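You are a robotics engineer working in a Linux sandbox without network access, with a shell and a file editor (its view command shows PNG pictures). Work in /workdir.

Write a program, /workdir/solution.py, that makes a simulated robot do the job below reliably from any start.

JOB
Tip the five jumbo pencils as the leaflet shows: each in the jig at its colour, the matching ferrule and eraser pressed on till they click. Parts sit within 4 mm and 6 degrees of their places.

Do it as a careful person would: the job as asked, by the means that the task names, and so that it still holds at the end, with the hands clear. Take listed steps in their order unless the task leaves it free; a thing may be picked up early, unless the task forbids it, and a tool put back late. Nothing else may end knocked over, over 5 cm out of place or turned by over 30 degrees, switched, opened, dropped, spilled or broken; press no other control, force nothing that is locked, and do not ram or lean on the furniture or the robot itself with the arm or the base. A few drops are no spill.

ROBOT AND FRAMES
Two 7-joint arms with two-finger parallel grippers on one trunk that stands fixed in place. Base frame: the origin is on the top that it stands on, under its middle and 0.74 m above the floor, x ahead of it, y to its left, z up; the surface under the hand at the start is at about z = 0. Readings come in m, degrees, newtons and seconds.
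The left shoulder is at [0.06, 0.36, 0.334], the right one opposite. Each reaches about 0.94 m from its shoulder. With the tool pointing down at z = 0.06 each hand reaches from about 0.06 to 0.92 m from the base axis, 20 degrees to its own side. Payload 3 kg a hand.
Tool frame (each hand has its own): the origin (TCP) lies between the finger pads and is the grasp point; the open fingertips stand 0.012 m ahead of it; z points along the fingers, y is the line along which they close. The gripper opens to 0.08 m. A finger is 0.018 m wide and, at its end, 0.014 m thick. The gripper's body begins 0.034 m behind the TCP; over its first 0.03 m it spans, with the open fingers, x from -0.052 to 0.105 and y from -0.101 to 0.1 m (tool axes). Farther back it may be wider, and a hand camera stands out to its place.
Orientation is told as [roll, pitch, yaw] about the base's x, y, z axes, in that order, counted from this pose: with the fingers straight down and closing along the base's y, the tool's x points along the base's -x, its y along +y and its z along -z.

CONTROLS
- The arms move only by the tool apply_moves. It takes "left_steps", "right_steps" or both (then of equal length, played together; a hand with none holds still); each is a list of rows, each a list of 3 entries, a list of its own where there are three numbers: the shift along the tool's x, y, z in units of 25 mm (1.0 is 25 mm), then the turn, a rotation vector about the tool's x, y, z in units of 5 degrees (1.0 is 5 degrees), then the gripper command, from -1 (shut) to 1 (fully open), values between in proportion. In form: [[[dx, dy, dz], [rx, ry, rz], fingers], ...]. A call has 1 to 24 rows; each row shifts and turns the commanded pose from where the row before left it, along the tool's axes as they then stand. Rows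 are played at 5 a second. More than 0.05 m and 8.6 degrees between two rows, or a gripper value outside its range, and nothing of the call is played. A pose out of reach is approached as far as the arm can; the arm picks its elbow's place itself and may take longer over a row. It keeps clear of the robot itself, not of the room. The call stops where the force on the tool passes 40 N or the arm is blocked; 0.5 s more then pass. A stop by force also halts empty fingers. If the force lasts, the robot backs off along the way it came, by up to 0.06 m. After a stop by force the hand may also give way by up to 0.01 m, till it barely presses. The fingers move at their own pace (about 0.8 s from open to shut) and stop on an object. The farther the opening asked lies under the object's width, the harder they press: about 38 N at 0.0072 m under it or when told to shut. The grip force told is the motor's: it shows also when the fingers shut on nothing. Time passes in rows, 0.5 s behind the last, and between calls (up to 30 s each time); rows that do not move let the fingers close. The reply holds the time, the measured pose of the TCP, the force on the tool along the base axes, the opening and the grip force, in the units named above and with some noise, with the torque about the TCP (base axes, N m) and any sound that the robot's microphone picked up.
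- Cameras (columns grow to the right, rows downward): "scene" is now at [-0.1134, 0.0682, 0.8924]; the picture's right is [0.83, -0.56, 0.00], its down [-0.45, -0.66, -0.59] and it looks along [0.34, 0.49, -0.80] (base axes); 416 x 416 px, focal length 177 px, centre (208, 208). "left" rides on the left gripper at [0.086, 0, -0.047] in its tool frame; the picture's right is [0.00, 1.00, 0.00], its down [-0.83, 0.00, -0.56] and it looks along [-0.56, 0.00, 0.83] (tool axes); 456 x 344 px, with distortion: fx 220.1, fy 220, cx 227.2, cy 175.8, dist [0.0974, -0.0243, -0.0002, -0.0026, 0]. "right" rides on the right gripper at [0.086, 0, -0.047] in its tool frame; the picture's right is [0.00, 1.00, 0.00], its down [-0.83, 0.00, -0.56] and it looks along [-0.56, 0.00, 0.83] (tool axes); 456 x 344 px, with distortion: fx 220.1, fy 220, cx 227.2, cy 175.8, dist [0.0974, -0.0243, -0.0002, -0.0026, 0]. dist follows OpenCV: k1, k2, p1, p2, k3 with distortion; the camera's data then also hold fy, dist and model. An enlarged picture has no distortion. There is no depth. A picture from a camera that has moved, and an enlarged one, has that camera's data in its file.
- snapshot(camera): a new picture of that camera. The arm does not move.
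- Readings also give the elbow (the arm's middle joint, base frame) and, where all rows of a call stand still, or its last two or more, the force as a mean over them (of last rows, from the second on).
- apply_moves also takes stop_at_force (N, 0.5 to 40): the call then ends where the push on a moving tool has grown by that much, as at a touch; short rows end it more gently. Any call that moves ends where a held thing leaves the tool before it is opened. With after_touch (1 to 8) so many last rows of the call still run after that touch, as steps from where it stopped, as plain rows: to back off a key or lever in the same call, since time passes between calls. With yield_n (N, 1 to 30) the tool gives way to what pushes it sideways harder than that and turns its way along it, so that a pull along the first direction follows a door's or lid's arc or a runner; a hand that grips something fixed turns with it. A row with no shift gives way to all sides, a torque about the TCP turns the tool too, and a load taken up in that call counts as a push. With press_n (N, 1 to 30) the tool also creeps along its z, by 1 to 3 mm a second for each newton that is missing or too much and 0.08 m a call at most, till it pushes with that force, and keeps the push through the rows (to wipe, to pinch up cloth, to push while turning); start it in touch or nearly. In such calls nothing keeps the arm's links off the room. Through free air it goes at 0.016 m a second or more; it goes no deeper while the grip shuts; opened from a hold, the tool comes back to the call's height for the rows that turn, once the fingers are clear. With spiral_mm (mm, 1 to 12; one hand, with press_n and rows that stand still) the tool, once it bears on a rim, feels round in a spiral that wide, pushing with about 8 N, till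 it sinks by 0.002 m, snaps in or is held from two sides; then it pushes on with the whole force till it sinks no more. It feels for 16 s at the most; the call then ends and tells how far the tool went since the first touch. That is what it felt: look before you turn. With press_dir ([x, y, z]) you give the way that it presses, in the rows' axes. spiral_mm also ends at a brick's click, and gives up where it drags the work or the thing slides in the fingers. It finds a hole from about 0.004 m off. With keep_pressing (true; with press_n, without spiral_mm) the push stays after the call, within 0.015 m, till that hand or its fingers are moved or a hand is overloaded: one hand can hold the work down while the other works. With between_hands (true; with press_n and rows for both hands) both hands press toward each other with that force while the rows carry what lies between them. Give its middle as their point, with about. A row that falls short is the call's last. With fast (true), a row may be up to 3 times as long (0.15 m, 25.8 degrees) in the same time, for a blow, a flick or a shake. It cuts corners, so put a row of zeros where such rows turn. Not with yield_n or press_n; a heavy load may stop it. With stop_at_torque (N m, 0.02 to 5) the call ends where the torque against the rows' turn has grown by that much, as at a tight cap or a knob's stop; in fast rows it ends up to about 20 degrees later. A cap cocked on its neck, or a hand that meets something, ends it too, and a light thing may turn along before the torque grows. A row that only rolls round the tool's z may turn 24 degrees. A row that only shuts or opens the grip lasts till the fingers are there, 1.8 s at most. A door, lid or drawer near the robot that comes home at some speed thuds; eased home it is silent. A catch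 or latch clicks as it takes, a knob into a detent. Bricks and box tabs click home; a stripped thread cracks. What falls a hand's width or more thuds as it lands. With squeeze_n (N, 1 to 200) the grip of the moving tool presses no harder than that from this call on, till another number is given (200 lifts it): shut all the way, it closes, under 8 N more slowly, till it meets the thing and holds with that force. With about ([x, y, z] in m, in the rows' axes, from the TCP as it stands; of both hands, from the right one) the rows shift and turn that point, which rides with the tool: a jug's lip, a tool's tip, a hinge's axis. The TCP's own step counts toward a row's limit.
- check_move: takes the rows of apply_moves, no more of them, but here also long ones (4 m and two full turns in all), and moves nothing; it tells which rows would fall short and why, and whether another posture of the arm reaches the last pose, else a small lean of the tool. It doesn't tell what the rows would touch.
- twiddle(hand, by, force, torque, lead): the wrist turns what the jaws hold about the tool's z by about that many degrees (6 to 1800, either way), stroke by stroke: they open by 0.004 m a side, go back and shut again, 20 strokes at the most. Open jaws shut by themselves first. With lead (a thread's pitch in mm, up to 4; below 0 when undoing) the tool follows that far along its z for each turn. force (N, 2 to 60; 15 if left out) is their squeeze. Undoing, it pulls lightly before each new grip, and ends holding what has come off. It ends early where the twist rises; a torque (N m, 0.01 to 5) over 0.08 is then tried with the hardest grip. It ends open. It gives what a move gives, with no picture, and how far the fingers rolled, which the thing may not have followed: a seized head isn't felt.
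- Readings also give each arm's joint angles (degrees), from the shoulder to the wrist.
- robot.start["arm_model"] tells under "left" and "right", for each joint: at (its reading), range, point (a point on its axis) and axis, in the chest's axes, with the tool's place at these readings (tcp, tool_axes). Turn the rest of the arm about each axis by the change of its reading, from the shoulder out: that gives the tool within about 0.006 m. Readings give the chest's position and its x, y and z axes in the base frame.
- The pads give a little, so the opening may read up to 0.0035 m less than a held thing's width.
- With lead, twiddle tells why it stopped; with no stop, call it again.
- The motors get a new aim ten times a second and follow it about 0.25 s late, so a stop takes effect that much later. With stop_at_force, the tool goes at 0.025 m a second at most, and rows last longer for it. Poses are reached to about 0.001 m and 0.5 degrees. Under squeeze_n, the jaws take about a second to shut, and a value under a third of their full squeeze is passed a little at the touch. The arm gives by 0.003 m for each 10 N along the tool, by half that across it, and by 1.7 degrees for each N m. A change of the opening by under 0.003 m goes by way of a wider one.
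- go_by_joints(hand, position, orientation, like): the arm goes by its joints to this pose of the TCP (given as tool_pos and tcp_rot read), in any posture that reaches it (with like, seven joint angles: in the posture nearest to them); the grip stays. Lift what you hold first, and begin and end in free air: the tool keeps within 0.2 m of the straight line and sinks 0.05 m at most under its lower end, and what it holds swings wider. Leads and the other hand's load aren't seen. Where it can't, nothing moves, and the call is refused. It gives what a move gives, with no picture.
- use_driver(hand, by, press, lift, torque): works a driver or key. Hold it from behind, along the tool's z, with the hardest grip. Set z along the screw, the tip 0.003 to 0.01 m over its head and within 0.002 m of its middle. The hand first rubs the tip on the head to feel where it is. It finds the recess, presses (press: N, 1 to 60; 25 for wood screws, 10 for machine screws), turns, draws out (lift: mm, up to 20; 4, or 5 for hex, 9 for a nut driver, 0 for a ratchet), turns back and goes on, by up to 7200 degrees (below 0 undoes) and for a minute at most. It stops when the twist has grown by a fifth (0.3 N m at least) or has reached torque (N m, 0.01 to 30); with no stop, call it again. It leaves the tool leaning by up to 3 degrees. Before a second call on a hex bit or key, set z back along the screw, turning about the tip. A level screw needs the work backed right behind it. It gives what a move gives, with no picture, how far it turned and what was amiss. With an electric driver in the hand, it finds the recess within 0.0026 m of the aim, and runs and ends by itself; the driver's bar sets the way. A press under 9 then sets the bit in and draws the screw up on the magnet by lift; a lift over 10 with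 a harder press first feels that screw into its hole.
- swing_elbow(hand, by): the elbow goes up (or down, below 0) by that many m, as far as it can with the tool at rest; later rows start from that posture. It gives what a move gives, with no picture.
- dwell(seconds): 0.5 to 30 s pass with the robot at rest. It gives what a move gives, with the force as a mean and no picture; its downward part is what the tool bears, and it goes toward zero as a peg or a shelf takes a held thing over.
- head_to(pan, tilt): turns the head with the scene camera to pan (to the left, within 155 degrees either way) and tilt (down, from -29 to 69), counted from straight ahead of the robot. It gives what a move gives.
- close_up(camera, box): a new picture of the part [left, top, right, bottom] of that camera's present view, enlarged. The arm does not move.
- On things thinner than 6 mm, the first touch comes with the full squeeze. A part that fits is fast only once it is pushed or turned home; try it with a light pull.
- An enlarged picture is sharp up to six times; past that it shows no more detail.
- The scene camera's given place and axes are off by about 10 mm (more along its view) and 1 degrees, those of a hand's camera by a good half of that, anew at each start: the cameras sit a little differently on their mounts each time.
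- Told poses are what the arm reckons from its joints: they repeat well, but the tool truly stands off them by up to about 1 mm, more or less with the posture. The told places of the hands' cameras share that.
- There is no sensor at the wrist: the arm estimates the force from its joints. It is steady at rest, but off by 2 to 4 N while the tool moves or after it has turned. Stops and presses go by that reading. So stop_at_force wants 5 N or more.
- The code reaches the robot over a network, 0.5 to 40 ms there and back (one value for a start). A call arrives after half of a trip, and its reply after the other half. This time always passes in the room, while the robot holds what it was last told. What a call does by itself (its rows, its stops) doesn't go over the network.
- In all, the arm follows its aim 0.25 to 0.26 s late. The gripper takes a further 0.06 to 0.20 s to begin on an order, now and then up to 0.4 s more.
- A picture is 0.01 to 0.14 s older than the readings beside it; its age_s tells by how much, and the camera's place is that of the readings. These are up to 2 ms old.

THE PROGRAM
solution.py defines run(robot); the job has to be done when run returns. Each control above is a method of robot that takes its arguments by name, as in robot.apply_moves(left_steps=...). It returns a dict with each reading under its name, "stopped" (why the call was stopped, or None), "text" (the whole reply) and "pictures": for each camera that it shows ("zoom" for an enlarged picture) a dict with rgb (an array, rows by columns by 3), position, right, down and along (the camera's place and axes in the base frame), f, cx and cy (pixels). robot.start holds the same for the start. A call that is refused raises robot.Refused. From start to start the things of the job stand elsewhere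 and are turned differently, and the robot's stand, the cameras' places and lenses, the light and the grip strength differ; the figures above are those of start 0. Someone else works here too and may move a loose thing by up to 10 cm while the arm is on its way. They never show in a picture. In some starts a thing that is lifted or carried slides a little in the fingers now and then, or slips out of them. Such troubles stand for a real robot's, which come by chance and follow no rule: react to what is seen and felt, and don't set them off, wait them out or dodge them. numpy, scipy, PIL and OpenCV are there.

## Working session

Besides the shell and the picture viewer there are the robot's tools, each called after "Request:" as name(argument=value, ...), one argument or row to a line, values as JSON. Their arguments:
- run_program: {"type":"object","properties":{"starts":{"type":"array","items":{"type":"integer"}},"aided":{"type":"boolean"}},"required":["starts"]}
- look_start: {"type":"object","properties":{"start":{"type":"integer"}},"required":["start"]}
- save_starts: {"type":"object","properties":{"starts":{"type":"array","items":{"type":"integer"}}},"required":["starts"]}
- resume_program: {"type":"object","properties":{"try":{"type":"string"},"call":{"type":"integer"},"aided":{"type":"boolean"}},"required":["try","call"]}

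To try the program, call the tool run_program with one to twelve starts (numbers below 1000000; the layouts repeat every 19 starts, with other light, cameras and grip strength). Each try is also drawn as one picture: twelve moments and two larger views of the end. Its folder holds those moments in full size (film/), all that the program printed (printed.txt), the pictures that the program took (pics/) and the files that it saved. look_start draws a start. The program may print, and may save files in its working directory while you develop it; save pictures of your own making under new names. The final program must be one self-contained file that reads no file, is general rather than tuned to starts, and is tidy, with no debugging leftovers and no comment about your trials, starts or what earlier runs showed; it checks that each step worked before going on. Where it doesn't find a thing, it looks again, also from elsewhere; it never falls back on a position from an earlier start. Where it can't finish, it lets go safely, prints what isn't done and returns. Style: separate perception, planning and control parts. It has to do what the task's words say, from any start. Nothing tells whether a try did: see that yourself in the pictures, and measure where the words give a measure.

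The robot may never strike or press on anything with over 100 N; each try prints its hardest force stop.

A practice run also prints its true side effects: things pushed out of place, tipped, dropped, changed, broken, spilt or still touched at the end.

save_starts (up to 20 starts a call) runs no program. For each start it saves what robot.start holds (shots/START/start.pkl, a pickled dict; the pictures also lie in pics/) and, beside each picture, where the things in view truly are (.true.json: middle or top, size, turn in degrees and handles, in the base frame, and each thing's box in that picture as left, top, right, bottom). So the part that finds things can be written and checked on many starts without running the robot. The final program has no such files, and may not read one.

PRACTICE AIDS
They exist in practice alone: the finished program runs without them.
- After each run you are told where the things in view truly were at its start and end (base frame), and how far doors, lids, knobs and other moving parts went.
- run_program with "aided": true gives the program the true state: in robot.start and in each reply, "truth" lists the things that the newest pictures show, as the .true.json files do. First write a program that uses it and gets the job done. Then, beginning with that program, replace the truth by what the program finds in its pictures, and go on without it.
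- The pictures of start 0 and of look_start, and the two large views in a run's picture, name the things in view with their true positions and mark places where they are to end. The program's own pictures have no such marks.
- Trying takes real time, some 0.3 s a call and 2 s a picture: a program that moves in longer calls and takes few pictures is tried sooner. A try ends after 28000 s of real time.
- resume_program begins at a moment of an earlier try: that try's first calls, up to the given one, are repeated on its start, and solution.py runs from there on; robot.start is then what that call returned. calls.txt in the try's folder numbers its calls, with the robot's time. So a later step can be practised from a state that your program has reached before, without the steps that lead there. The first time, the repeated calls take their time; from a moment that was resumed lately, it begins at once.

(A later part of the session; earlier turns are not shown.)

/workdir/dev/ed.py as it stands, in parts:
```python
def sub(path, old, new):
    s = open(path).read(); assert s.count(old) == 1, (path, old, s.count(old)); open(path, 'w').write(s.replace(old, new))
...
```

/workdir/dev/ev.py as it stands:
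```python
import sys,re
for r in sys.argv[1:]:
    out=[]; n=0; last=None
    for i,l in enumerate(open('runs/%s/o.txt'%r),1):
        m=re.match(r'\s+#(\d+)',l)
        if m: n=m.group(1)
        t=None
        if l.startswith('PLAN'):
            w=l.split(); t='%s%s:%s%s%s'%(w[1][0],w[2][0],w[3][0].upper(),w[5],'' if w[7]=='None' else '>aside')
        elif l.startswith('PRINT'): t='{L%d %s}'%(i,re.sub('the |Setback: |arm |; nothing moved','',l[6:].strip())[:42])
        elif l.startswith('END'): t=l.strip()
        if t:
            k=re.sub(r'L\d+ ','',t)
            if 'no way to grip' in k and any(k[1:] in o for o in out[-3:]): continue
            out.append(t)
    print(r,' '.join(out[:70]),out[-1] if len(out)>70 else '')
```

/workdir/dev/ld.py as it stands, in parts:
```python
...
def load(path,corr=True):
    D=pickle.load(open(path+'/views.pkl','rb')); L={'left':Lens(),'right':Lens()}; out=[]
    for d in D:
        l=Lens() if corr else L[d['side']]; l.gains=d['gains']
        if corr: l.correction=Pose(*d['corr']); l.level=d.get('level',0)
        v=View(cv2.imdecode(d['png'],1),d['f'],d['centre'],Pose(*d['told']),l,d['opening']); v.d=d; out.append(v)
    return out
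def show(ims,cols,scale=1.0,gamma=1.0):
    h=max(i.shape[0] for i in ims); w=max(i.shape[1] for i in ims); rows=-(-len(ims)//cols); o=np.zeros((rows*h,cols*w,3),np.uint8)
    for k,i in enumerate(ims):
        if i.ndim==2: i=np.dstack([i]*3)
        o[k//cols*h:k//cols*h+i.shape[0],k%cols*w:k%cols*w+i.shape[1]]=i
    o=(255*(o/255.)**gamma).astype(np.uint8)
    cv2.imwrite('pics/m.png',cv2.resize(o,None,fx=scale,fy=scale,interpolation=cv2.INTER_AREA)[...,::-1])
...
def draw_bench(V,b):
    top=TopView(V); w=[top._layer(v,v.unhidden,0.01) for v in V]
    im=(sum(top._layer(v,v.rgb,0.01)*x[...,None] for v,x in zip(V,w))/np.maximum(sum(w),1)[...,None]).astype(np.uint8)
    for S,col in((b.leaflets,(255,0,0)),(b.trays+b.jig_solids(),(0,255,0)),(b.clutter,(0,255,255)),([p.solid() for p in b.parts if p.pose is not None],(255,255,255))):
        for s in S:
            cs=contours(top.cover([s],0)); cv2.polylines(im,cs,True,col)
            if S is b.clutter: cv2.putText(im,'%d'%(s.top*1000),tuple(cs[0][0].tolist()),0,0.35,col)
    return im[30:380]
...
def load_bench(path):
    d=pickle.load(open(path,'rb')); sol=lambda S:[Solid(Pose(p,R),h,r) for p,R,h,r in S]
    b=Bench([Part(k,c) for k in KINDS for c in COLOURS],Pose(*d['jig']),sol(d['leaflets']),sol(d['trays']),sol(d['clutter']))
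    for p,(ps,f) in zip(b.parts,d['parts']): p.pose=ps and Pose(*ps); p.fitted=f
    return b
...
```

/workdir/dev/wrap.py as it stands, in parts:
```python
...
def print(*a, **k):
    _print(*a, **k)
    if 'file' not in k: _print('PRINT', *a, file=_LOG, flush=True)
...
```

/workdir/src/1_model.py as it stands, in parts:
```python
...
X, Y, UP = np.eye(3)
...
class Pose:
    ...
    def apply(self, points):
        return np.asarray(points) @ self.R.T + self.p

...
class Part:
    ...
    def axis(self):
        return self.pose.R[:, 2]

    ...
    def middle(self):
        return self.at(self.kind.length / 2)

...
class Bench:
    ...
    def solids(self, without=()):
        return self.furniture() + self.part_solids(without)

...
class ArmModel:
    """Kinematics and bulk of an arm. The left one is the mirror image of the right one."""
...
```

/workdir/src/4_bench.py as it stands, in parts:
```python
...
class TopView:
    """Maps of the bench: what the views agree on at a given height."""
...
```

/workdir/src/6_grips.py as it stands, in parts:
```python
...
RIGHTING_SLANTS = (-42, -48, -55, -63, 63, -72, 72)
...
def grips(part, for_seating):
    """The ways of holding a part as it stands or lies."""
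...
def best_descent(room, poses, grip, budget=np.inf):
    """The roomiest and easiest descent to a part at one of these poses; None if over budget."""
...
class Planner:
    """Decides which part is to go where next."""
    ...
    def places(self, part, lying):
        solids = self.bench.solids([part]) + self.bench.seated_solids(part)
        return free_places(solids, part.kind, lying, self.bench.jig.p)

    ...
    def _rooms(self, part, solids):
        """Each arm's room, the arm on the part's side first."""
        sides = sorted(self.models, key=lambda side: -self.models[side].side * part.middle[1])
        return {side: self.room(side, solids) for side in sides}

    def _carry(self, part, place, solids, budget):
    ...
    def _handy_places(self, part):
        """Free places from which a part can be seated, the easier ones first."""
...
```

```bash
cd /workdir && cat src/7_control.py; cat dev/wrap.py dev/ld.py dev/t8.py dev/t9.py mk.sh dev/ed.py
```

```text
# ======================================================================================
# Control: one arm with its gripper and its camera
# ======================================================================================

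class Arm:
    ROW_SHIFT = 0.025
    ROW_TURN = 5.0
    ROWS_PER_CALL = 24

    def __init__(self, robot, side, readings):
        self.side = side
        self.model = ArmModel(readings["arm_model"][side], readings["chest position"])
        self.lens = Lens()
        self.load = None
        self.clicked = False
        self.hover = None           # the pose in free air from which the hand has gone down
        self._robot = robot
        self._readings = readings   # shared by both arms
        self._camera = readings["pictures"][side]
        self._fingers = 1.0
        self._offsets = []          # of the tool's place as the pictures tell it from its reading

    def _reading(self, name):
        return np.array(self._readings[f"{self.side}_{name}"], float)

    @property
    def tool(self):
        turned = Rotation.from_euler("xyz", self._reading("tcp_rot"), degrees=True)
        offset = np.median(self._offsets or [np.zeros(3)], axis=0) + UP * self.lens.level
        return Pose(self._reading("tool_pos") + offset, turned.as_matrix() @ TOOL_DOWN)

    @property
    def load_pose(self):
        return self.tool @ self.load.grip

    @property
    def joints(self):
        return self._reading("joint angles")

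    @property
    def opening(self):
        return float(self._reading("opening"))

    def holds(self, kind):
        return abs(self.opening - 2 * kind.radius + 0.001) < 0.003

    def _command(self, control, **arguments):
        try:
            reply = control(**arguments)
        except self._robot.Refused as refusal:
            raise Mishap(f"the {self.side} arm refused: {refusal}") from refusal
        self._readings.update(reply)
        self.clicked |= any(sound in str(reply.get("heard")) for sound in ("snap", "click"))
        return reply

    def _row(self, shift=(0, 0, 0), twist=(0, 0, 0)):
        return [np.divide(shift, self.ROW_SHIFT).tolist(), np.divide(twist, self.ROW_TURN).tolist(),
                self._fingers]

    def _rows_to(self, goal, step):
        start = self.tool
        shift = goal.p - start.p
        twist = Rotation.from_matrix(start.R.T @ goal.R).as_rotvec()
        count = 1 + int(max(np.linalg.norm(shift) / step,
                            np.degrees(np.linalg.norm(twist)) / self.ROW_TURN))
        count = min(count, self.ROWS_PER_CALL - 1)
        axes = start.R @ Rotation.from_rotvec(np.outer(np.arange(count) / count, twist)).as_matrix()
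        return [self._row(shift @ now / count, np.degrees(twist) / count) for now in axes]

    def _play(self, rows, **options):
        return self._command(self._robot.apply_moves, **{f"{self.side}_steps": rows}, **options)

    def _check(self, reply):
        if reply["stopped"]:
            raise Mishap(f"the {self.side} arm stopped: {reply['stopped']}")

    def _go(self, rows, **options):
        self._check(self._play(rows + [self._row()], **options))

    def follow(self, postures):
        """Go by the joints through these postures."""
        self.hover = None
        for joints in postures:
            tool = self.model.tool(joints)
            angles = Rotation.from_matrix(tool.R @ TOOL_DOWN).as_euler("xyz", degrees=True)
            self._check(self._command(self._robot.go_by_joints, hand=self.side,
                                      position=tool.p.tolist(), orientation=angles.tolist(),
                                      like=joints.tolist()))
        self._go([])
        self.hover = self.tool

    def can_reach(self, goal):
        reply = self._robot.check_move(**{f"{self.side}_steps": self._rows_to(goal, 0.02)})
        return "fall short" not in reply["text"]

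    def glide(self, goal, step=0.02, **options):
        """Go straight to a pose."""
        self._go(self._rows_to(goal, step), **options)
        if np.linalg.norm(self.tool.p - goal.p) > 0.006:
            raise Mishap(f"the {self.side} arm fell short")

    def head_for(self, goal):
        """Go straight to a pose, or as near to it as the arm gets."""
        self._go(self._rows_to(goal, 0.02))

    def edge(self, shift):
        """Shift slowly without turning; a touch on the way is a mishap."""
        self.glide(self.tool.shifted(shift), step=0.003, stop_at_force=9)

    def lift(self):
        """Go gently straight up, out of a hole or away from a part."""
        self._play(self._rows_to(self.tool.shifted(UP * PLUMB_RISE), 0.005), stop_at_force=20)

    def lower(self, depth):
        """Go down slowly until something is touched, by that depth at most."""
        self._play(self._rows_to(self.tool.shifted(-UP * depth), 0.0015), stop_at_force=7)

    def press(self, force, **options):
        """Press straight down with a set force."""
        down = (-UP @ self.tool.R).tolist()
        self._play([self._row()] * 12, press_n=force, press_dir=down, **options)

    def set_fingers(self, opening):
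        fingers = float(2 * opening / FULL_OPENING - 1)
        if fingers != self._fingers:
            self._fingers = fingers
            self._play([self._row()] * 4)

    def picture(self, box=(0, 0, 1, 1)):
        """An enlarged picture; the box is given in fractions of the camera's view."""
        height, width = self._camera["rgb"].shape[:2]
        box = np.multiply(box, (width, height, width, height)).tolist()
        shot = self._robot.close_up(camera=self.side, box=box)["pictures"]["zoom"]
        axes = Rotation.from_matrix(np.column_stack([shot["right"], shot["down"], shot["along"]]))
        told = Pose(np.array(shot["position"]), axes.as_matrix())
        self._offsets.append((told @ CAMERA_MOUNT.inverse()).p - self._reading("tool_pos"))
        return View(np.asarray(shot["rgb"], np.uint8), shot["f"],
                    np.array([shot["cx"], shot["cy"]]) - 0.5, told, self.lens, self.opening)

    def picture_of(self, points, border):
        """An enlarged picture of these points and a border around them."""
        local = (self.tool @ CAMERA_MOUNT @ self.lens.correction).inverse().apply(points)
        scale = self._camera["f"] / np.maximum(local[:, 2:], 0.03)
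        pixels = local[:, :2] * scale + (self._camera["cx"], self._camera["cy"])
        low, high = (pixels - border * scale).min(0), (pixels + border * scale).max(0)
        size = np.array(self._camera["rgb"].shape[1::-1])
        half = np.clip(((high - low) / size).max(), 1 / 6, 1) / 2
        middle = np.clip((low + high) / 2 / size, half, 1 - half)
        return self.picture(np.r_[middle - half, middle + half].clip(0, 1))

    def panorama(self):
        """The camera's whole view, three times as sharp as a single picture."""
        wide = self.picture()
        if self.lens.gains is None:
            self.lens.gains = grey_balance(wide.rgb)
        edges = ((0, 0.35), (0.32, 0.68), (0.65, 1))
        tiles = [self.picture((left, top, right, bottom))
                 for left, right in edges for top, bottom in edges]
        return stitch(wide, tiles, 3)


# ---- development wrapper (not part of the final program) ----
import pickle, time, traceback, sys
_LOG = open('o.txt', 'w'); _DUMP = []; _TRUTH = {}; _STATE = {}; _LAST = {}
def say(*a):
    print(*[np.round(x, 4).tolist() if isinstance(x, (np.ndarray, float)) else x for x in a], file=_LOG, flush=True)
def dump(v, tag, **more):
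    _DUMP.append(dict(png=cv2.imencode('.png', v.rgb)[1], f=v.f, centre=v.centre, told=(v.told.p, v.told.R), opening=v.opening,
                      side=_LAST.get('camera'), gains=v.lens.gains, corr=(v.lens.correction.p, v.lens.correction.R), level=v.lens.level, tag=tag, call=_LAST.get('n'),
                      truth=_LAST.get('truth'), st=dict(_STATE), **more))
class _Proxy:
    def __init__(s, r): s._r = r; s.start = r.start; s.Refused = r.Refused; _LAST['n'] = 0
    def __getattr__(s, name):
        fn = getattr(s._r, name)
        def call(**kw):
            _LAST['n'] += 1
            try: rep = fn(**kw)
            except s._r.Refused as e:
                say('   #%d' % _LAST['n'], name, 'REFUSED', e, kw if name != 'apply_moves' else ''); raise
            if name == 'close_up':
                tr = rep.get('truth'); _LAST['camera'] = kw['camera']
                _LAST['truth'] = tr['things'] if isinstance(tr, dict) else tr
            elif name == 'check_move':
                if 'every row' not in rep['text']: say('   check', rep['text'][:300])
            else:
                _STATE.update({k: v for k, v in rep.items() if k not in ('pictures', 'truth', 'text')})
                h = kw.get('hand') or ('left' if 'left_steps' in kw else 'right')
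                extra = [l for l in rep['text'].split('\n') if l.split(':')[0] not in s.start and 'joints allow' not in l and 'mean force' not in l]
                opts = {k: v for k, v in kw.items() if k in ('stop_at_force', 'press_n', 'spiral_mm')}
                if 'like' in kw: opts = dict(dq=round(float(np.abs(np.subtract(kw['like'], rep[h + '_joint angles'])).max()), 1))
                say('   #%d' % _LAST['n'], name[:2], h[0], rep['time'], rep[h + '_tool_pos'], rep[h + '_tcp_rot'], 'q', [round(x) for x in rep[h + '_joint angles']], 'F', rep[h + '_force'], rep[h + '_opening'], opts or '', rep['stopped'] or '', extra or '')
            return rep
        return call
_TN = {'pencil': 'jumbo pencil', 'ferrule': 'ferrule', 'eraser': 'eraser plug'}
_print = print
def print(*a, **k):
    _print(*a, **k)
    if 'file' not in k: _print('PRINT', *a, file=_LOG, flush=True)
def _pr(p): return None if p is None else (p.p, p.R)
def _truth_err(kind, pose, axes):
    T = [t for t in _LAST.get('truth') or [] if t['name'] == _TN[kind.name]]
    if not T: return ''
    m = pose.apply(UP * kind.length / 2); t = min(T, key=lambda t: np.linalg.norm(t['centre'] - m))
    side = axes[:, 1]; e = (m - t['centre']) @ np.column_stack([np.cross(UP, side), side, UP])
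    return 'err %s tilt %.1f/%s' % (np.round(e * 1000, 1).tolist(), angle_between(pose.R[:, 2], UP), t.get('tilt'))
_fit_rod = fit_rod
def fit_rod(views, kind, colour, guess, leeway, span=(-1, 1), reach=0.006):
    s = _fit_rod(views, kind, colour, guess, leeway, span, reach)
    if views[-1].size[0] < 1000:
        v = views[-1]
        if not hasattr(v, 'n'):
            v.n = len(_DUMP); dump(v, 'held' if leeway is HELD else 'look', kind=kind.name, colour=colour, guess=_pr(guess), fit=_pr(s.pose), span=span)
        d = (s.pose.apply(UP * np.clip(span, 0, kind.length).mean()) - guess.apply(UP * np.clip(span, 0, kind.length).mean())) @ v.tool.R
        say('  fit v%d n%d' % (v.n, len(views)), colour, kind.name, 'HELD' if leeway is HELD else '', 'match %.2f' % s.match, 'moved', np.round(d * 1000, 1), _truth_err(kind, s.pose, v.tool.R), '| guess', _truth_err(kind, guess, v.tool.R))
    return s
_read_bench = read_bench
def read_bench(views, bench):
    for v in views: dump(v, 'survey')
    out = _read_bench(views, bench)
    sol = lambda S: [(s.pose.p, s.pose.R, s.half, s.radius) for s in S]
    _LAST['nb'] = _LAST.get('nb', 0) + 1
    pickle.dump(dict(jig=_pr(bench.jig), parts=[(_pr(p.pose), p.fitted) for p in bench.parts], leaflets=sol(bench.leaflets), trays=sol(bench.trays), clutter=sol(bench.clutter)), open('bench%d.pkl' % _LAST['nb'], 'wb'))
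    say('BENCH', '; '.join('%s%s %s%s' % (p.colour[0], p.kind.name[0], 'MISSING' if p.pose is None else np.round(p.middle, 3).tolist(), '' if p.pose is None or p.upright else 'L') for p in bench.parts), 'seated', len(out))
    return out
def _traced(name, fn):
    def call(self, *a, **k):
        say('>', name, *[getattr(x, 'side', x) for x in a if isinstance(x, (Arm, Part))], 'cpu', round(time.process_time()))
        try: return fn(self, *a, **k)
        except Mishap as m:
            if not hasattr(m, 'said'): m.said = say('!! MISHAP in', name, m)
            raise
    return call
for _n in ('pick', 'mount', 'set_down', 'look_again', 'calibrate', 'survey', 'stand_back'):
    if hasattr(Job, _n): setattr(Job, _n, _traced(_n, getattr(Job, _n)))
_next_move = Planner.next_move
def _nm(self, due):
    t = time.process_time(); m = _next_move(self, due)
    say('PLAN', m.part, m.side, 'cost %.1f' % m.cost, 'place', m.place and m.place.p, 'cpu %.1f' % (time.process_time() - t))
    return m
Planner.next_move = _nm
_real_run = run
def run(robot):
    t0 = time.time()
    try: _real_run(_Proxy(robot))
    except Exception:
        say(traceback.format_exc()); print('CRASH', traceback.format_exc()[-300:])
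    finally:
        say('END real', round(time.time() - t0), 'cpu', round(time.process_time()), 'sim', _STATE.get('time'))
        pickle.dump(_DUMP, open('views.pkl', 'wb'))
import glob,pickle,sys,time
for _f in sorted(glob.glob('src/*.py')): exec(compile(open(_f).read(),_f,'exec'))
LAY=pickle.load(open('dev/layouts.pkl','rb'))
def load(path,corr=True):
    D=pickle.load(open(path+'/views.pkl','rb')); L={'left':Lens(),'right':Lens()}; out=[]
    for d in D:
        l=Lens() if corr else L[d['side']]; l.gains=d['gains']
        if corr: l.correction=Pose(*d['corr']); l.level=d.get('level',0)
        v=View(cv2.imdecode(d['png'],1),d['f'],d['centre'],Pose(*d['told']),l,d['opening']); v.d=d; out.append(v)
    return out
def show(ims,cols,scale=1.0,gamma=1.0):
    h=max(i.shape[0] for i in ims); w=max(i.shape[1] for i in ims); rows=-(-len(ims)//cols); o=np.zeros((rows*h,cols*w,3),np.uint8)
    for k,i in enumerate(ims):
        if i.ndim==2: i=np.dstack([i]*3)
        o[k//cols*h:k//cols*h+i.shape[0],k%cols*w:k%cols*w+i.shape[1]]=i
    o=(255*(o/255.)**gamma).astype(np.uint8)
    cv2.imwrite('pics/m.png',cv2.resize(o,None,fx=scale,fy=scale,interpolation=cv2.INTER_AREA)[...,::-1])
PAL=dict(red=(255,0,0),wood=(160,110,60),yellow=(255,255,0),green=(0,255,0),blue=(0,90,255),purple=(220,0,255))
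def paint(v):
    o=v.rgb//3
    for c,m in v.masks.items(): o[m]=PAL[c]
    return o
def loadcal(path):
    V=load(path,False); rough=find_jig([v for v in V if v.d['tag']=='survey'])
    for side in('right','left'):
        vs=[v for v in V if v.d['side']==side and v.d['tag'] in('survey','cal')]; j=calibrate(vs[0].lens,vs,[v for v in V if v.d['side']==side and v.d['tag'] in('survey','first','fingers')],rough)
    return V,j
def load14(s):
    V=load('runs/014_start%d'%s,False); p,R,L=pickle.load(open('dev/cal14.pkl','rb'))[s]
    for v in V: c=L[v.d['side']]; v.lens.correction=Pose(c[0],c[1]); v.lens.level=c[2]
    return [v for v in V if v.d['tag']=='survey'],Bench([Part(k,c) for k in(PENCIL,FERRULE,ERASER) for c in COLOURS],Pose(p,R))
TN={'pencil':'jumbo pencil','ferrule':'ferrule','eraser':'eraser plug'}
def draw_bench(V,b):
    top=TopView(V); w=[top._layer(v,v.unhidden,0.01) for v in V]
    im=(sum(top._layer(v,v.rgb,0.01)*x[...,None] for v,x in zip(V,w))/np.maximum(sum(w),1)[...,None]).astype(np.uint8)
    for S,col in((b.leaflets,(255,0,0)),(b.trays+b.jig_solids(),(0,255,0)),(b.clutter,(0,255,255)),([p.solid() for p in b.parts if p.pose is not None],(255,255,255))):
        for s in S:
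            cs=contours(top.cover([s],0)); cv2.polylines(im,cs,True,col)
            if S is b.clutter: cv2.putText(im,'%d'%(s.top*1000),tuple(cs[0][0].tolist()),0,0.35,col)
    return im[30:380]
def score(b,T):
    out=[]
    for p in b.parts:
        if p.pose is None: out.append(str(p)+' MISSING'); continue
        t=min([t for t in T if t['name']==TN[p.kind.name]],key=lambda t:np.linalg.norm(t['centre']-p.middle))
        out.append('%s%s %.1f/%d%s'%(p.colour[0],p.kind.name[0],np.linalg.norm(t['centre']-p.middle)*1000,getattr(p,'match',0)*100,('' if p.upright else 'L')+('!' if p.upright==(t['tilt']>45) else '')))
    return ' '.join(out)
def draw_fit(v,kind,colour,pose,span=(-1,1),size=300,pad=0.012):
    P=pose.apply(np.outer(np.clip(span,0,kind.length),UP)); px=v.project(P); c=px.mean(0); h=np.abs(px-c).max()+pad*v.f/v.depth(P).min(); k=size/2/h
    M=np.array([[k,0,size/2-k*c[0]],[0,k,size/2-k*c[1]]]); im=cv2.warpAffine(np.clip(v.rgb*v.lens.gains,0,255).astype(np.uint8),M,(size,size))
    for _e in find_edges([v],kind,colour,pose,span,0.003):
        pts,n,off=_e.points,_e.normals,_e.offsets
        W=pose.apply(pts); a=v.project(W); e=a+n*(off*v.f/v.depth(W))[:,None]
        for p,q in zip(a,e):
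            cv2.circle(im,tuple((M@np.r_[p,1]).round().astype(int).tolist()),0,(255,255,255))
            if np.isfinite(q[0]): cv2.circle(im,tuple((M@np.r_[q,1]).round().astype(int).tolist()),1,(0,255,255))
    return im

def load_bench(path):
    d=pickle.load(open(path,'rb')); sol=lambda S:[Solid(Pose(p,R),h,r) for p,R,h,r in S]
    b=Bench([Part(k,c) for k in KINDS for c in COLOURS],Pose(*d['jig']),sol(d['leaflets']),sol(d['trays']),sol(d['clutter']))
    for p,(ps,f) in zip(b.parts,d['parts']): p.pose=ps and Pose(*ps); p.fitted=f
    return b
KN={k.name:k for k in KINDS}

def terr(v,kind,pose):
    T=[t for t in v.d['truth'] or [] if t['name']==TN[kind.name]]
    if not T: return np.full(3,np.nan),None
    m=pose.apply(UP*kind.length/2); t=min(T,key=lambda t:np.linalg.norm(t['centre']-m)); side=v.tool.R[:,1]
    return ((m-t['centre'])@np.column_stack([np.cross(UP,side),side,UP])*1000).round(1),t
exec(open('dev/ld.py').read())
import os
st=pickle.load(open(glob.glob('shots/*/start.pkl')[0],'rb'))
M={s:ArmModel(st['arm_model'][s],st['chest position']) for s in('left','right')}
def yp(t):
    e=Rotation.from_matrix(t.R@TOOL_DOWN).as_euler('xyz',degrees=True); return '%d/%d'%(round(e[2]),round(e[1]))
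for s in sys.argv[1:]:
    if s.isdigit():
        f='dev/bench%s.pkl'%s
        if not os.path.exists(f):
            V,b=load14(int(s)); t=time.time(); read_bench(V,b); print(s,round(time.time()-t),score(b,LAY[int(s)%19]))
            sol=lambda S:[(s.pose.p,s.pose.R,s.half,s.radius) for s in S]; pr=lambda p:p and (p.p,p.R)
            pickle.dump(dict(jig=pr(b.jig),parts=[(pr(p.pose),p.fitted) for p in b.parts],leaflets=sol(b.leaflets),trays=sol(b.trays),clutter=sol(b.clutter)),open(f,'wb'))
    else: f=s
    b=load_bench(f); P=Planner(b,M); out=[]; t0=time.time()
    while b.loose_parts():
        L=b.loose_parts(); due=[p for p in L if p.kind is L[0].kind]
        try: m=P.next_move(due)
        except Mishap as e: out.append('FAIL '+str(e)); m=None; p=due[0]
        else:
            p=m.part; out.append('%s%s:%s %s %.1f%s'%(p.colour[0],p.kind.name[0],m.side[0].upper(),yp(m.descent.tool),m.cost,'' if m.place is None else '->ASIDE%s'%m.place.p[:2].round(2)))
        if m and m.place is not None: p.pose=m.place
        else: p.pose=b.seat(p); p.fitted=True
    print(s,'%ds'%(time.time()-t0),', '.join(out),flush=True)
exec(open('dev/ld.py').read())
st=pickle.load(open(glob.glob('shots/*/start.pkl')[0],'rb'))
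M={s:ArmModel(st['arm_model'][s],st['chest position']) for s in('left','right')}
for a in sys.argv[1:]:
    r,n,name=a.split(':'); b=load_bench('runs/%s/bench%s.pkl'%(r,n)); P=Planner(b,M)
    p=next(p for p in b.parts if p.colour[0]+p.kind.name[0]==name)
    print(a,p.middle.round(4),p.axis.round(2))
    names=['mast']*3+['wall']*4+['jig']*2+['leaf']*len(b.leaflets)+['tray']*len(b.trays)+['clutter']*len(b.clutter)+[str(q) for q in b.parts if q.pose is not None and q is not p]
    S=b.solids([p])
    print('  near:',[(n,round(float(s.distance(p.middle)),3),round(float(s.top),3)) for n,s in zip(names,S) if s.distance(p.middle)<0.06])
    for seat in (True,False):
        o=[]
        for g in grips(p,seat):
            for t in tools_around(p.poses,g)[:4]:
                if t.R[2,2]>0: continue
                pts,mg=hand_points(0.026); W=t.apply(pts); G=[(s.distance(W)-mg).min() for s in S]+[(W[:,2]-mg).min()]; k=int(np.argmin(G))
                o.append('%s %.1f%s'%((names+['floor'])[k],G[k]*1000,''.join(s[0].upper() for s in M if P.room(s,S).posture(t) is not None)))
        print('  ',seat,'; '.join(o))
#!/bin/sh
# mk.sh        -> final program ; mk.sh dev [extra files] -> with the logging wrapper
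if [ "$1" = dev ]; then shift; cat src/*.py dev/wrap.py "$@" > solution.py; else cat src/*.py > solution.py; fi
python -m py_compile solution.py
def sub(path, old, new):
    s = open(path).read(); assert s.count(old) == 1, (path, old, s.count(old)); open(path, 'w').write(s.replace(old, new))
def between(path, a, b, new):
    s = open(path).read(); i = s.index(a); j = s.index(b, i) if b else len(s); open(path, 'w').write(s[:i] + new + s[j:])
import glob
M,V,R,B,O,G,C,J=sorted(glob.glob('/workdir/src/*.py'))
```

```bash
cd /workdir && ls runs | tail -12; cat > dev/t13.py <<'EOF'
exec(open('dev/ld.py').read())
st=pickle.load(open(glob.glob('shots/*/start.pkl')[0],'rb'))
M={s:ArmModel(st['arm_model'][s],st['chest position']) for s in('left','right')}
for a in sys.argv[1:]:
    r,n,name=a.split(':'); b=load_bench('runs/%s/bench%s.pkl'%(r,n)); P=Planner(b,M)
    p=next(p for p in b.parts if p.colour[0]+p.kind.name[0]==name); p.sense=-1
    print(a,p.middle.round(4),p.axis.round(2))
    S=b.solids([p]); t=time.time()
    for side,room in P._rooms(p,S).items():
        print(side,[ (sl,d and round(d.cost,1)) for sl,g in zip(RIGHTING_SLANTS,grips(p,False)) for d in [best_descent(room,p.poses,g)]])
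    pl=P.places(p,True); print(len(pl),np.unique(np.round([q.apply(UP*p.kind.length/2) for q in pl],2),axis=0).tolist())
    H=list(itertools.islice(P._handy_places(p),20)); print(len(H),time.time()-t)
    for h in H[:20]:
        m=P._carry(p,h,S,np.inf); print(h.p.round(3),h.R[:,2].round(2),m and (m.side,round(m.cost,1)))
EOF
python dev/t13.py 021_start38:6:pf
```

```text
016_start51
017_start0
017_start1
018_start0
019_start0
020_start0
021_start38
021_start39
021_start40
021_start43
021_start46
021_start51
021_start38:6:pf [0.3048 0.375  0.1437] [-0. -0.  1.]
left [(-42, np.float64(3.1)), (-48, np.float64(3.5)), (-55, np.float64(3.6)), (-63, np.float64(5.4)), (63, np.float64(4.7)), (-72, np.float64(4.4)), (72, np.float64(4.1))]
right [(-42, np.float64(2.6)), (-48, np.float64(3.0)), (-55, np.float64(3.5)), (-63, np.float64(4.3)), (63, np.float64(4.3)), (-72, np.float64(5.1)), (72, np.float64(5.1))]
72 [[0.2, 0.41, 0.01], [0.2, 0.47, 0.01], [0.2, 0.53, 0.01], [0.4, 0.35, 0.01], [0.4, 0.41, 0.01], [0.4, 0.53, 0.01]]
3 9.77251410484314
[0.195 0.539 0.007] [ 0.5  -0.87  0.  ] None
[0.409 0.531 0.007] [-1.  0.  0.] None
[0.404 0.539 0.007] [-0.5  -0.87  0.  ] None
```

```bash
cd /workdir && cat > dev/bm.py <<'EOF'
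# bench maps: RUN:benchN ...
exec(open('dev/ld.py').read())
ims=[]
for a in sys.argv[1:]:
    r,n=a.split(':'); V=load('runs/'+r); groups=[]; prev=None
    for v in V:
        if v.d['tag']=='survey':
            if prev!=v.d['call']: groups.append([])
            groups[-1].append(v); prev=v.d['call']
    b=load_bench('runs/%s/bench%s.pkl'%(r,n)); ims.append(draw_bench(groups[int(n)-1],b)); print(a,TopView(groups[int(n)-1])._corner)
show(ims,2,1.2)
EOF
rm -f pics/m.png; python dev/bm.py 021_start38:11 021_start39:5 021_start51:15 021_start43:4
```

```text
bash:  5038 Killed                     python dev/bm.py 021_start38:11 021_start39:5 021_start51:15 021_start43:4
```

View /workdir/pics/m.png

```text
The path /workdir/pics/m.png does not exist. Please provide a valid path.
```

```bash
cd /workdir && free -g; df -h . | tail -1; du -sh runs; python - <<'EOF'
exec(open('dev/ed.py').read())
sub('dev/ld.py',"def load(path,corr=True):\n    D=pickle.load(open(path+'/views.pkl','rb'));","def load(path,corr=True,pick=None):\n    D=pickle.load(open(path+'/views.pkl','rb')); D=pick(D) if pick else D;")
open('dev/ld.py','a').write('''
def survey_of(path,n):
    def pick(D):
        calls=sorted({d['call'] for d in D if d['tag']=='survey'}); return [d for d in D if d['tag']=='survey' and d['call']==calls[n-1]]
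    return load(path,True,pick)
''')
open('dev/bm.py','w').write('''# bench maps: RUN:benchN ...
exec(open('dev/ld.py').read())
ims=[]
for a in sys.argv[1:]:
    r,n=a.split(':'); V=survey_of('runs/'+r,int(n))
    b=load_bench('runs/%s/bench%s.pkl'%(r,n)); ims.append(draw_bench(V,b)); print(a,TopView(V)._corner)
show(ims,2,1.2)
''')
EOF
rm -f pics/m.png; python dev/bm.py 021_start38:11 021_start39:5 021_start51:15 021_start43:4
```

```text
               total        used        free      shared  buff/cache   available
Mem:               3           0           3           0           0           3
Swap:              0           0           0
/dev/vda        252G  7.3G   74G   9% /
5.9G	runs
021_start38:11 [-0.08       -0.47458378]
021_start39:5 [-0.08       -0.73582925]
021_start51:15 [-0.08       -0.72967266]
021_start43:4 [-0.08      -0.7826584]
```

View /workdir/pics/m.png

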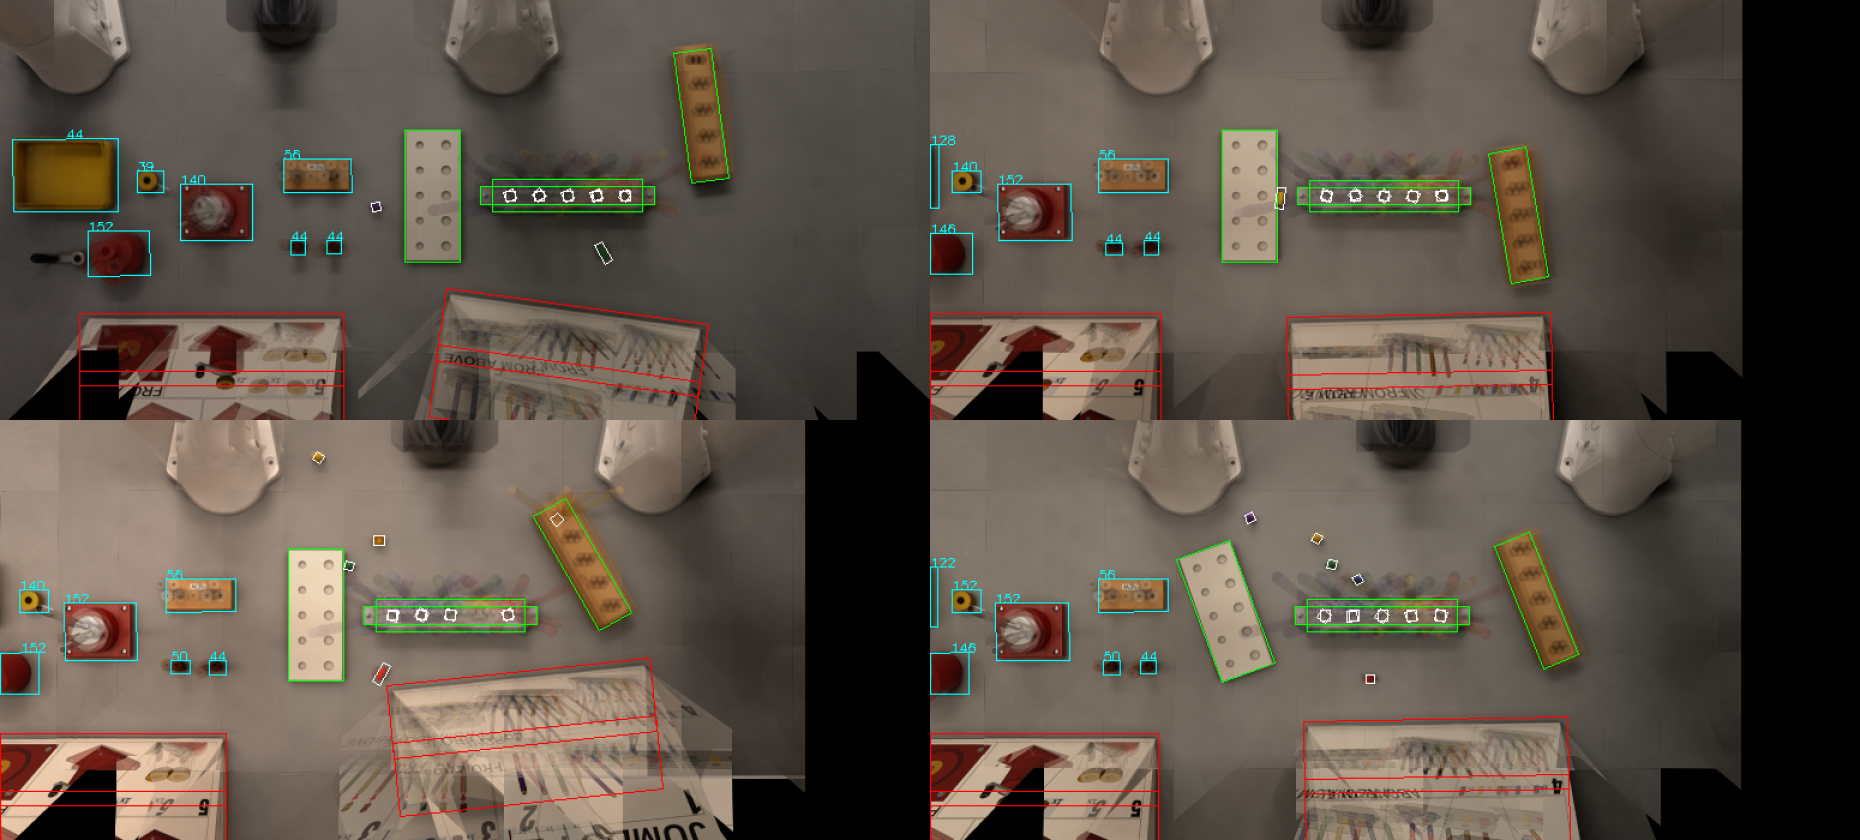

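```bash
cd /workdir && python dev/ev.py 021_start38 021_start39 021_start43 021_start46 2>&1 | cut -c1-1500; cat dev/l.sh
```

```text
021_start38 ge:L6.3>aside {L114 green eraser slipped out} rp:L1.7 yp:L3.1 gp:L2.6 bp:L3.2 {L246 blue pencil is not where it was} pp:L2.2 bp:L3.5 {L318 blue pencil is not where it was} bp:L3.6 rf:L5.8 yf:L4.9 gf:L6.3 bf:L6.5 pf:R6.7 {L570 there is no way to grip purple ferrule} ye:L6.8 be:L5.4 re:L8.2 ge:L10.9>aside {L875 left refused: it found no way there} ge:L14.1>aside {L946 left refused: it found no way there} ge:L15.9>aside {L1027 left refused: it found no way there} ge:L18.2>aside {L1107 left refused: it found no way there} {L1160 there is no way to grip green eraser} {L1191 there is no way to grip purple ferrule} {L1522 Not fitted, or not seen in place: purple f} END real 4900 cpu 998 sim 2736.6 
021_start39 ye:L3.1>aside {L123 left stopped: stopped in row 8 (left hand)} rp:R1.2 yp:R0.8 gp:L0.6 bp:R0.8 pp:R1.0 rf:L6.4 yf:L2.1 gf:R2.4 bf:L3.1 {L444 blue ferrule is not where it was} pf:L5.2 bf:L1.9 {L550 Trying again: blue ferrule did not go home} re:R1.9 ge:L3.0 be:R1.7 pe:L2.5 {L730 there is no way to grip yellow eraser} {L1096 Not fitted, or not seen in place: yellow e} END real 2639 cpu 409 sim 1625.0 
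021_start43 gf:L3.4>aside pf:L5.6>aside rp:R1.1 yp:R1.8 gp:R0.7 bp:R1.3 pp:R1.2 rf:L3.0 {L331 red ferrule is not where it was} yf:L1.6 gf:R7.6 bf:L3.4 pf:L2.3 rf:R6.0 {L568 there is no way to grip green ferrule} re:R4.5 ye:L1.8 {L873 Trying again: yellow eraser did not go hom} be:L5.8 pe:R5.6 {L972 there is no way to grip red eraser} {L1009 there is no way to grip yellow eraser} {L1427 there is no way to grip green ferrule} {L2117 Not fitted, or not seen in place: green fe} END real 6829 cpu 1526 sim 3979.6 
021_start46 pf:R4.0>aside rp:R0.8 yp:R1.2 gp:L0.5 bp:L2.0 pp:L1.2 rf:L2.6 yf:R2.9 gf:R6.1 bf:L3.7 pf:L3.1 re:L1.7 ye:L3.8 {L550 Trying again: left refused: it found no wa} ge:R4.4 be:L3.5 pe:R9.3 {L735 All five pencils stand in jig with their f} END real 1268 cpu 137 sim 986.8 
#!/bin/sh
# l.sh RUN from to [width]
sed -n "$2,$3p" runs/$1/o.txt | sed 's/| guess err/|g/; s/, /,/g; s/stop_at_force/saf/; s/^ *//' | if [ -z "$Q" ]; then sed 's/ q \[[^]]*\]//'; else cat; fi | cut -c1-${4:-175}
```

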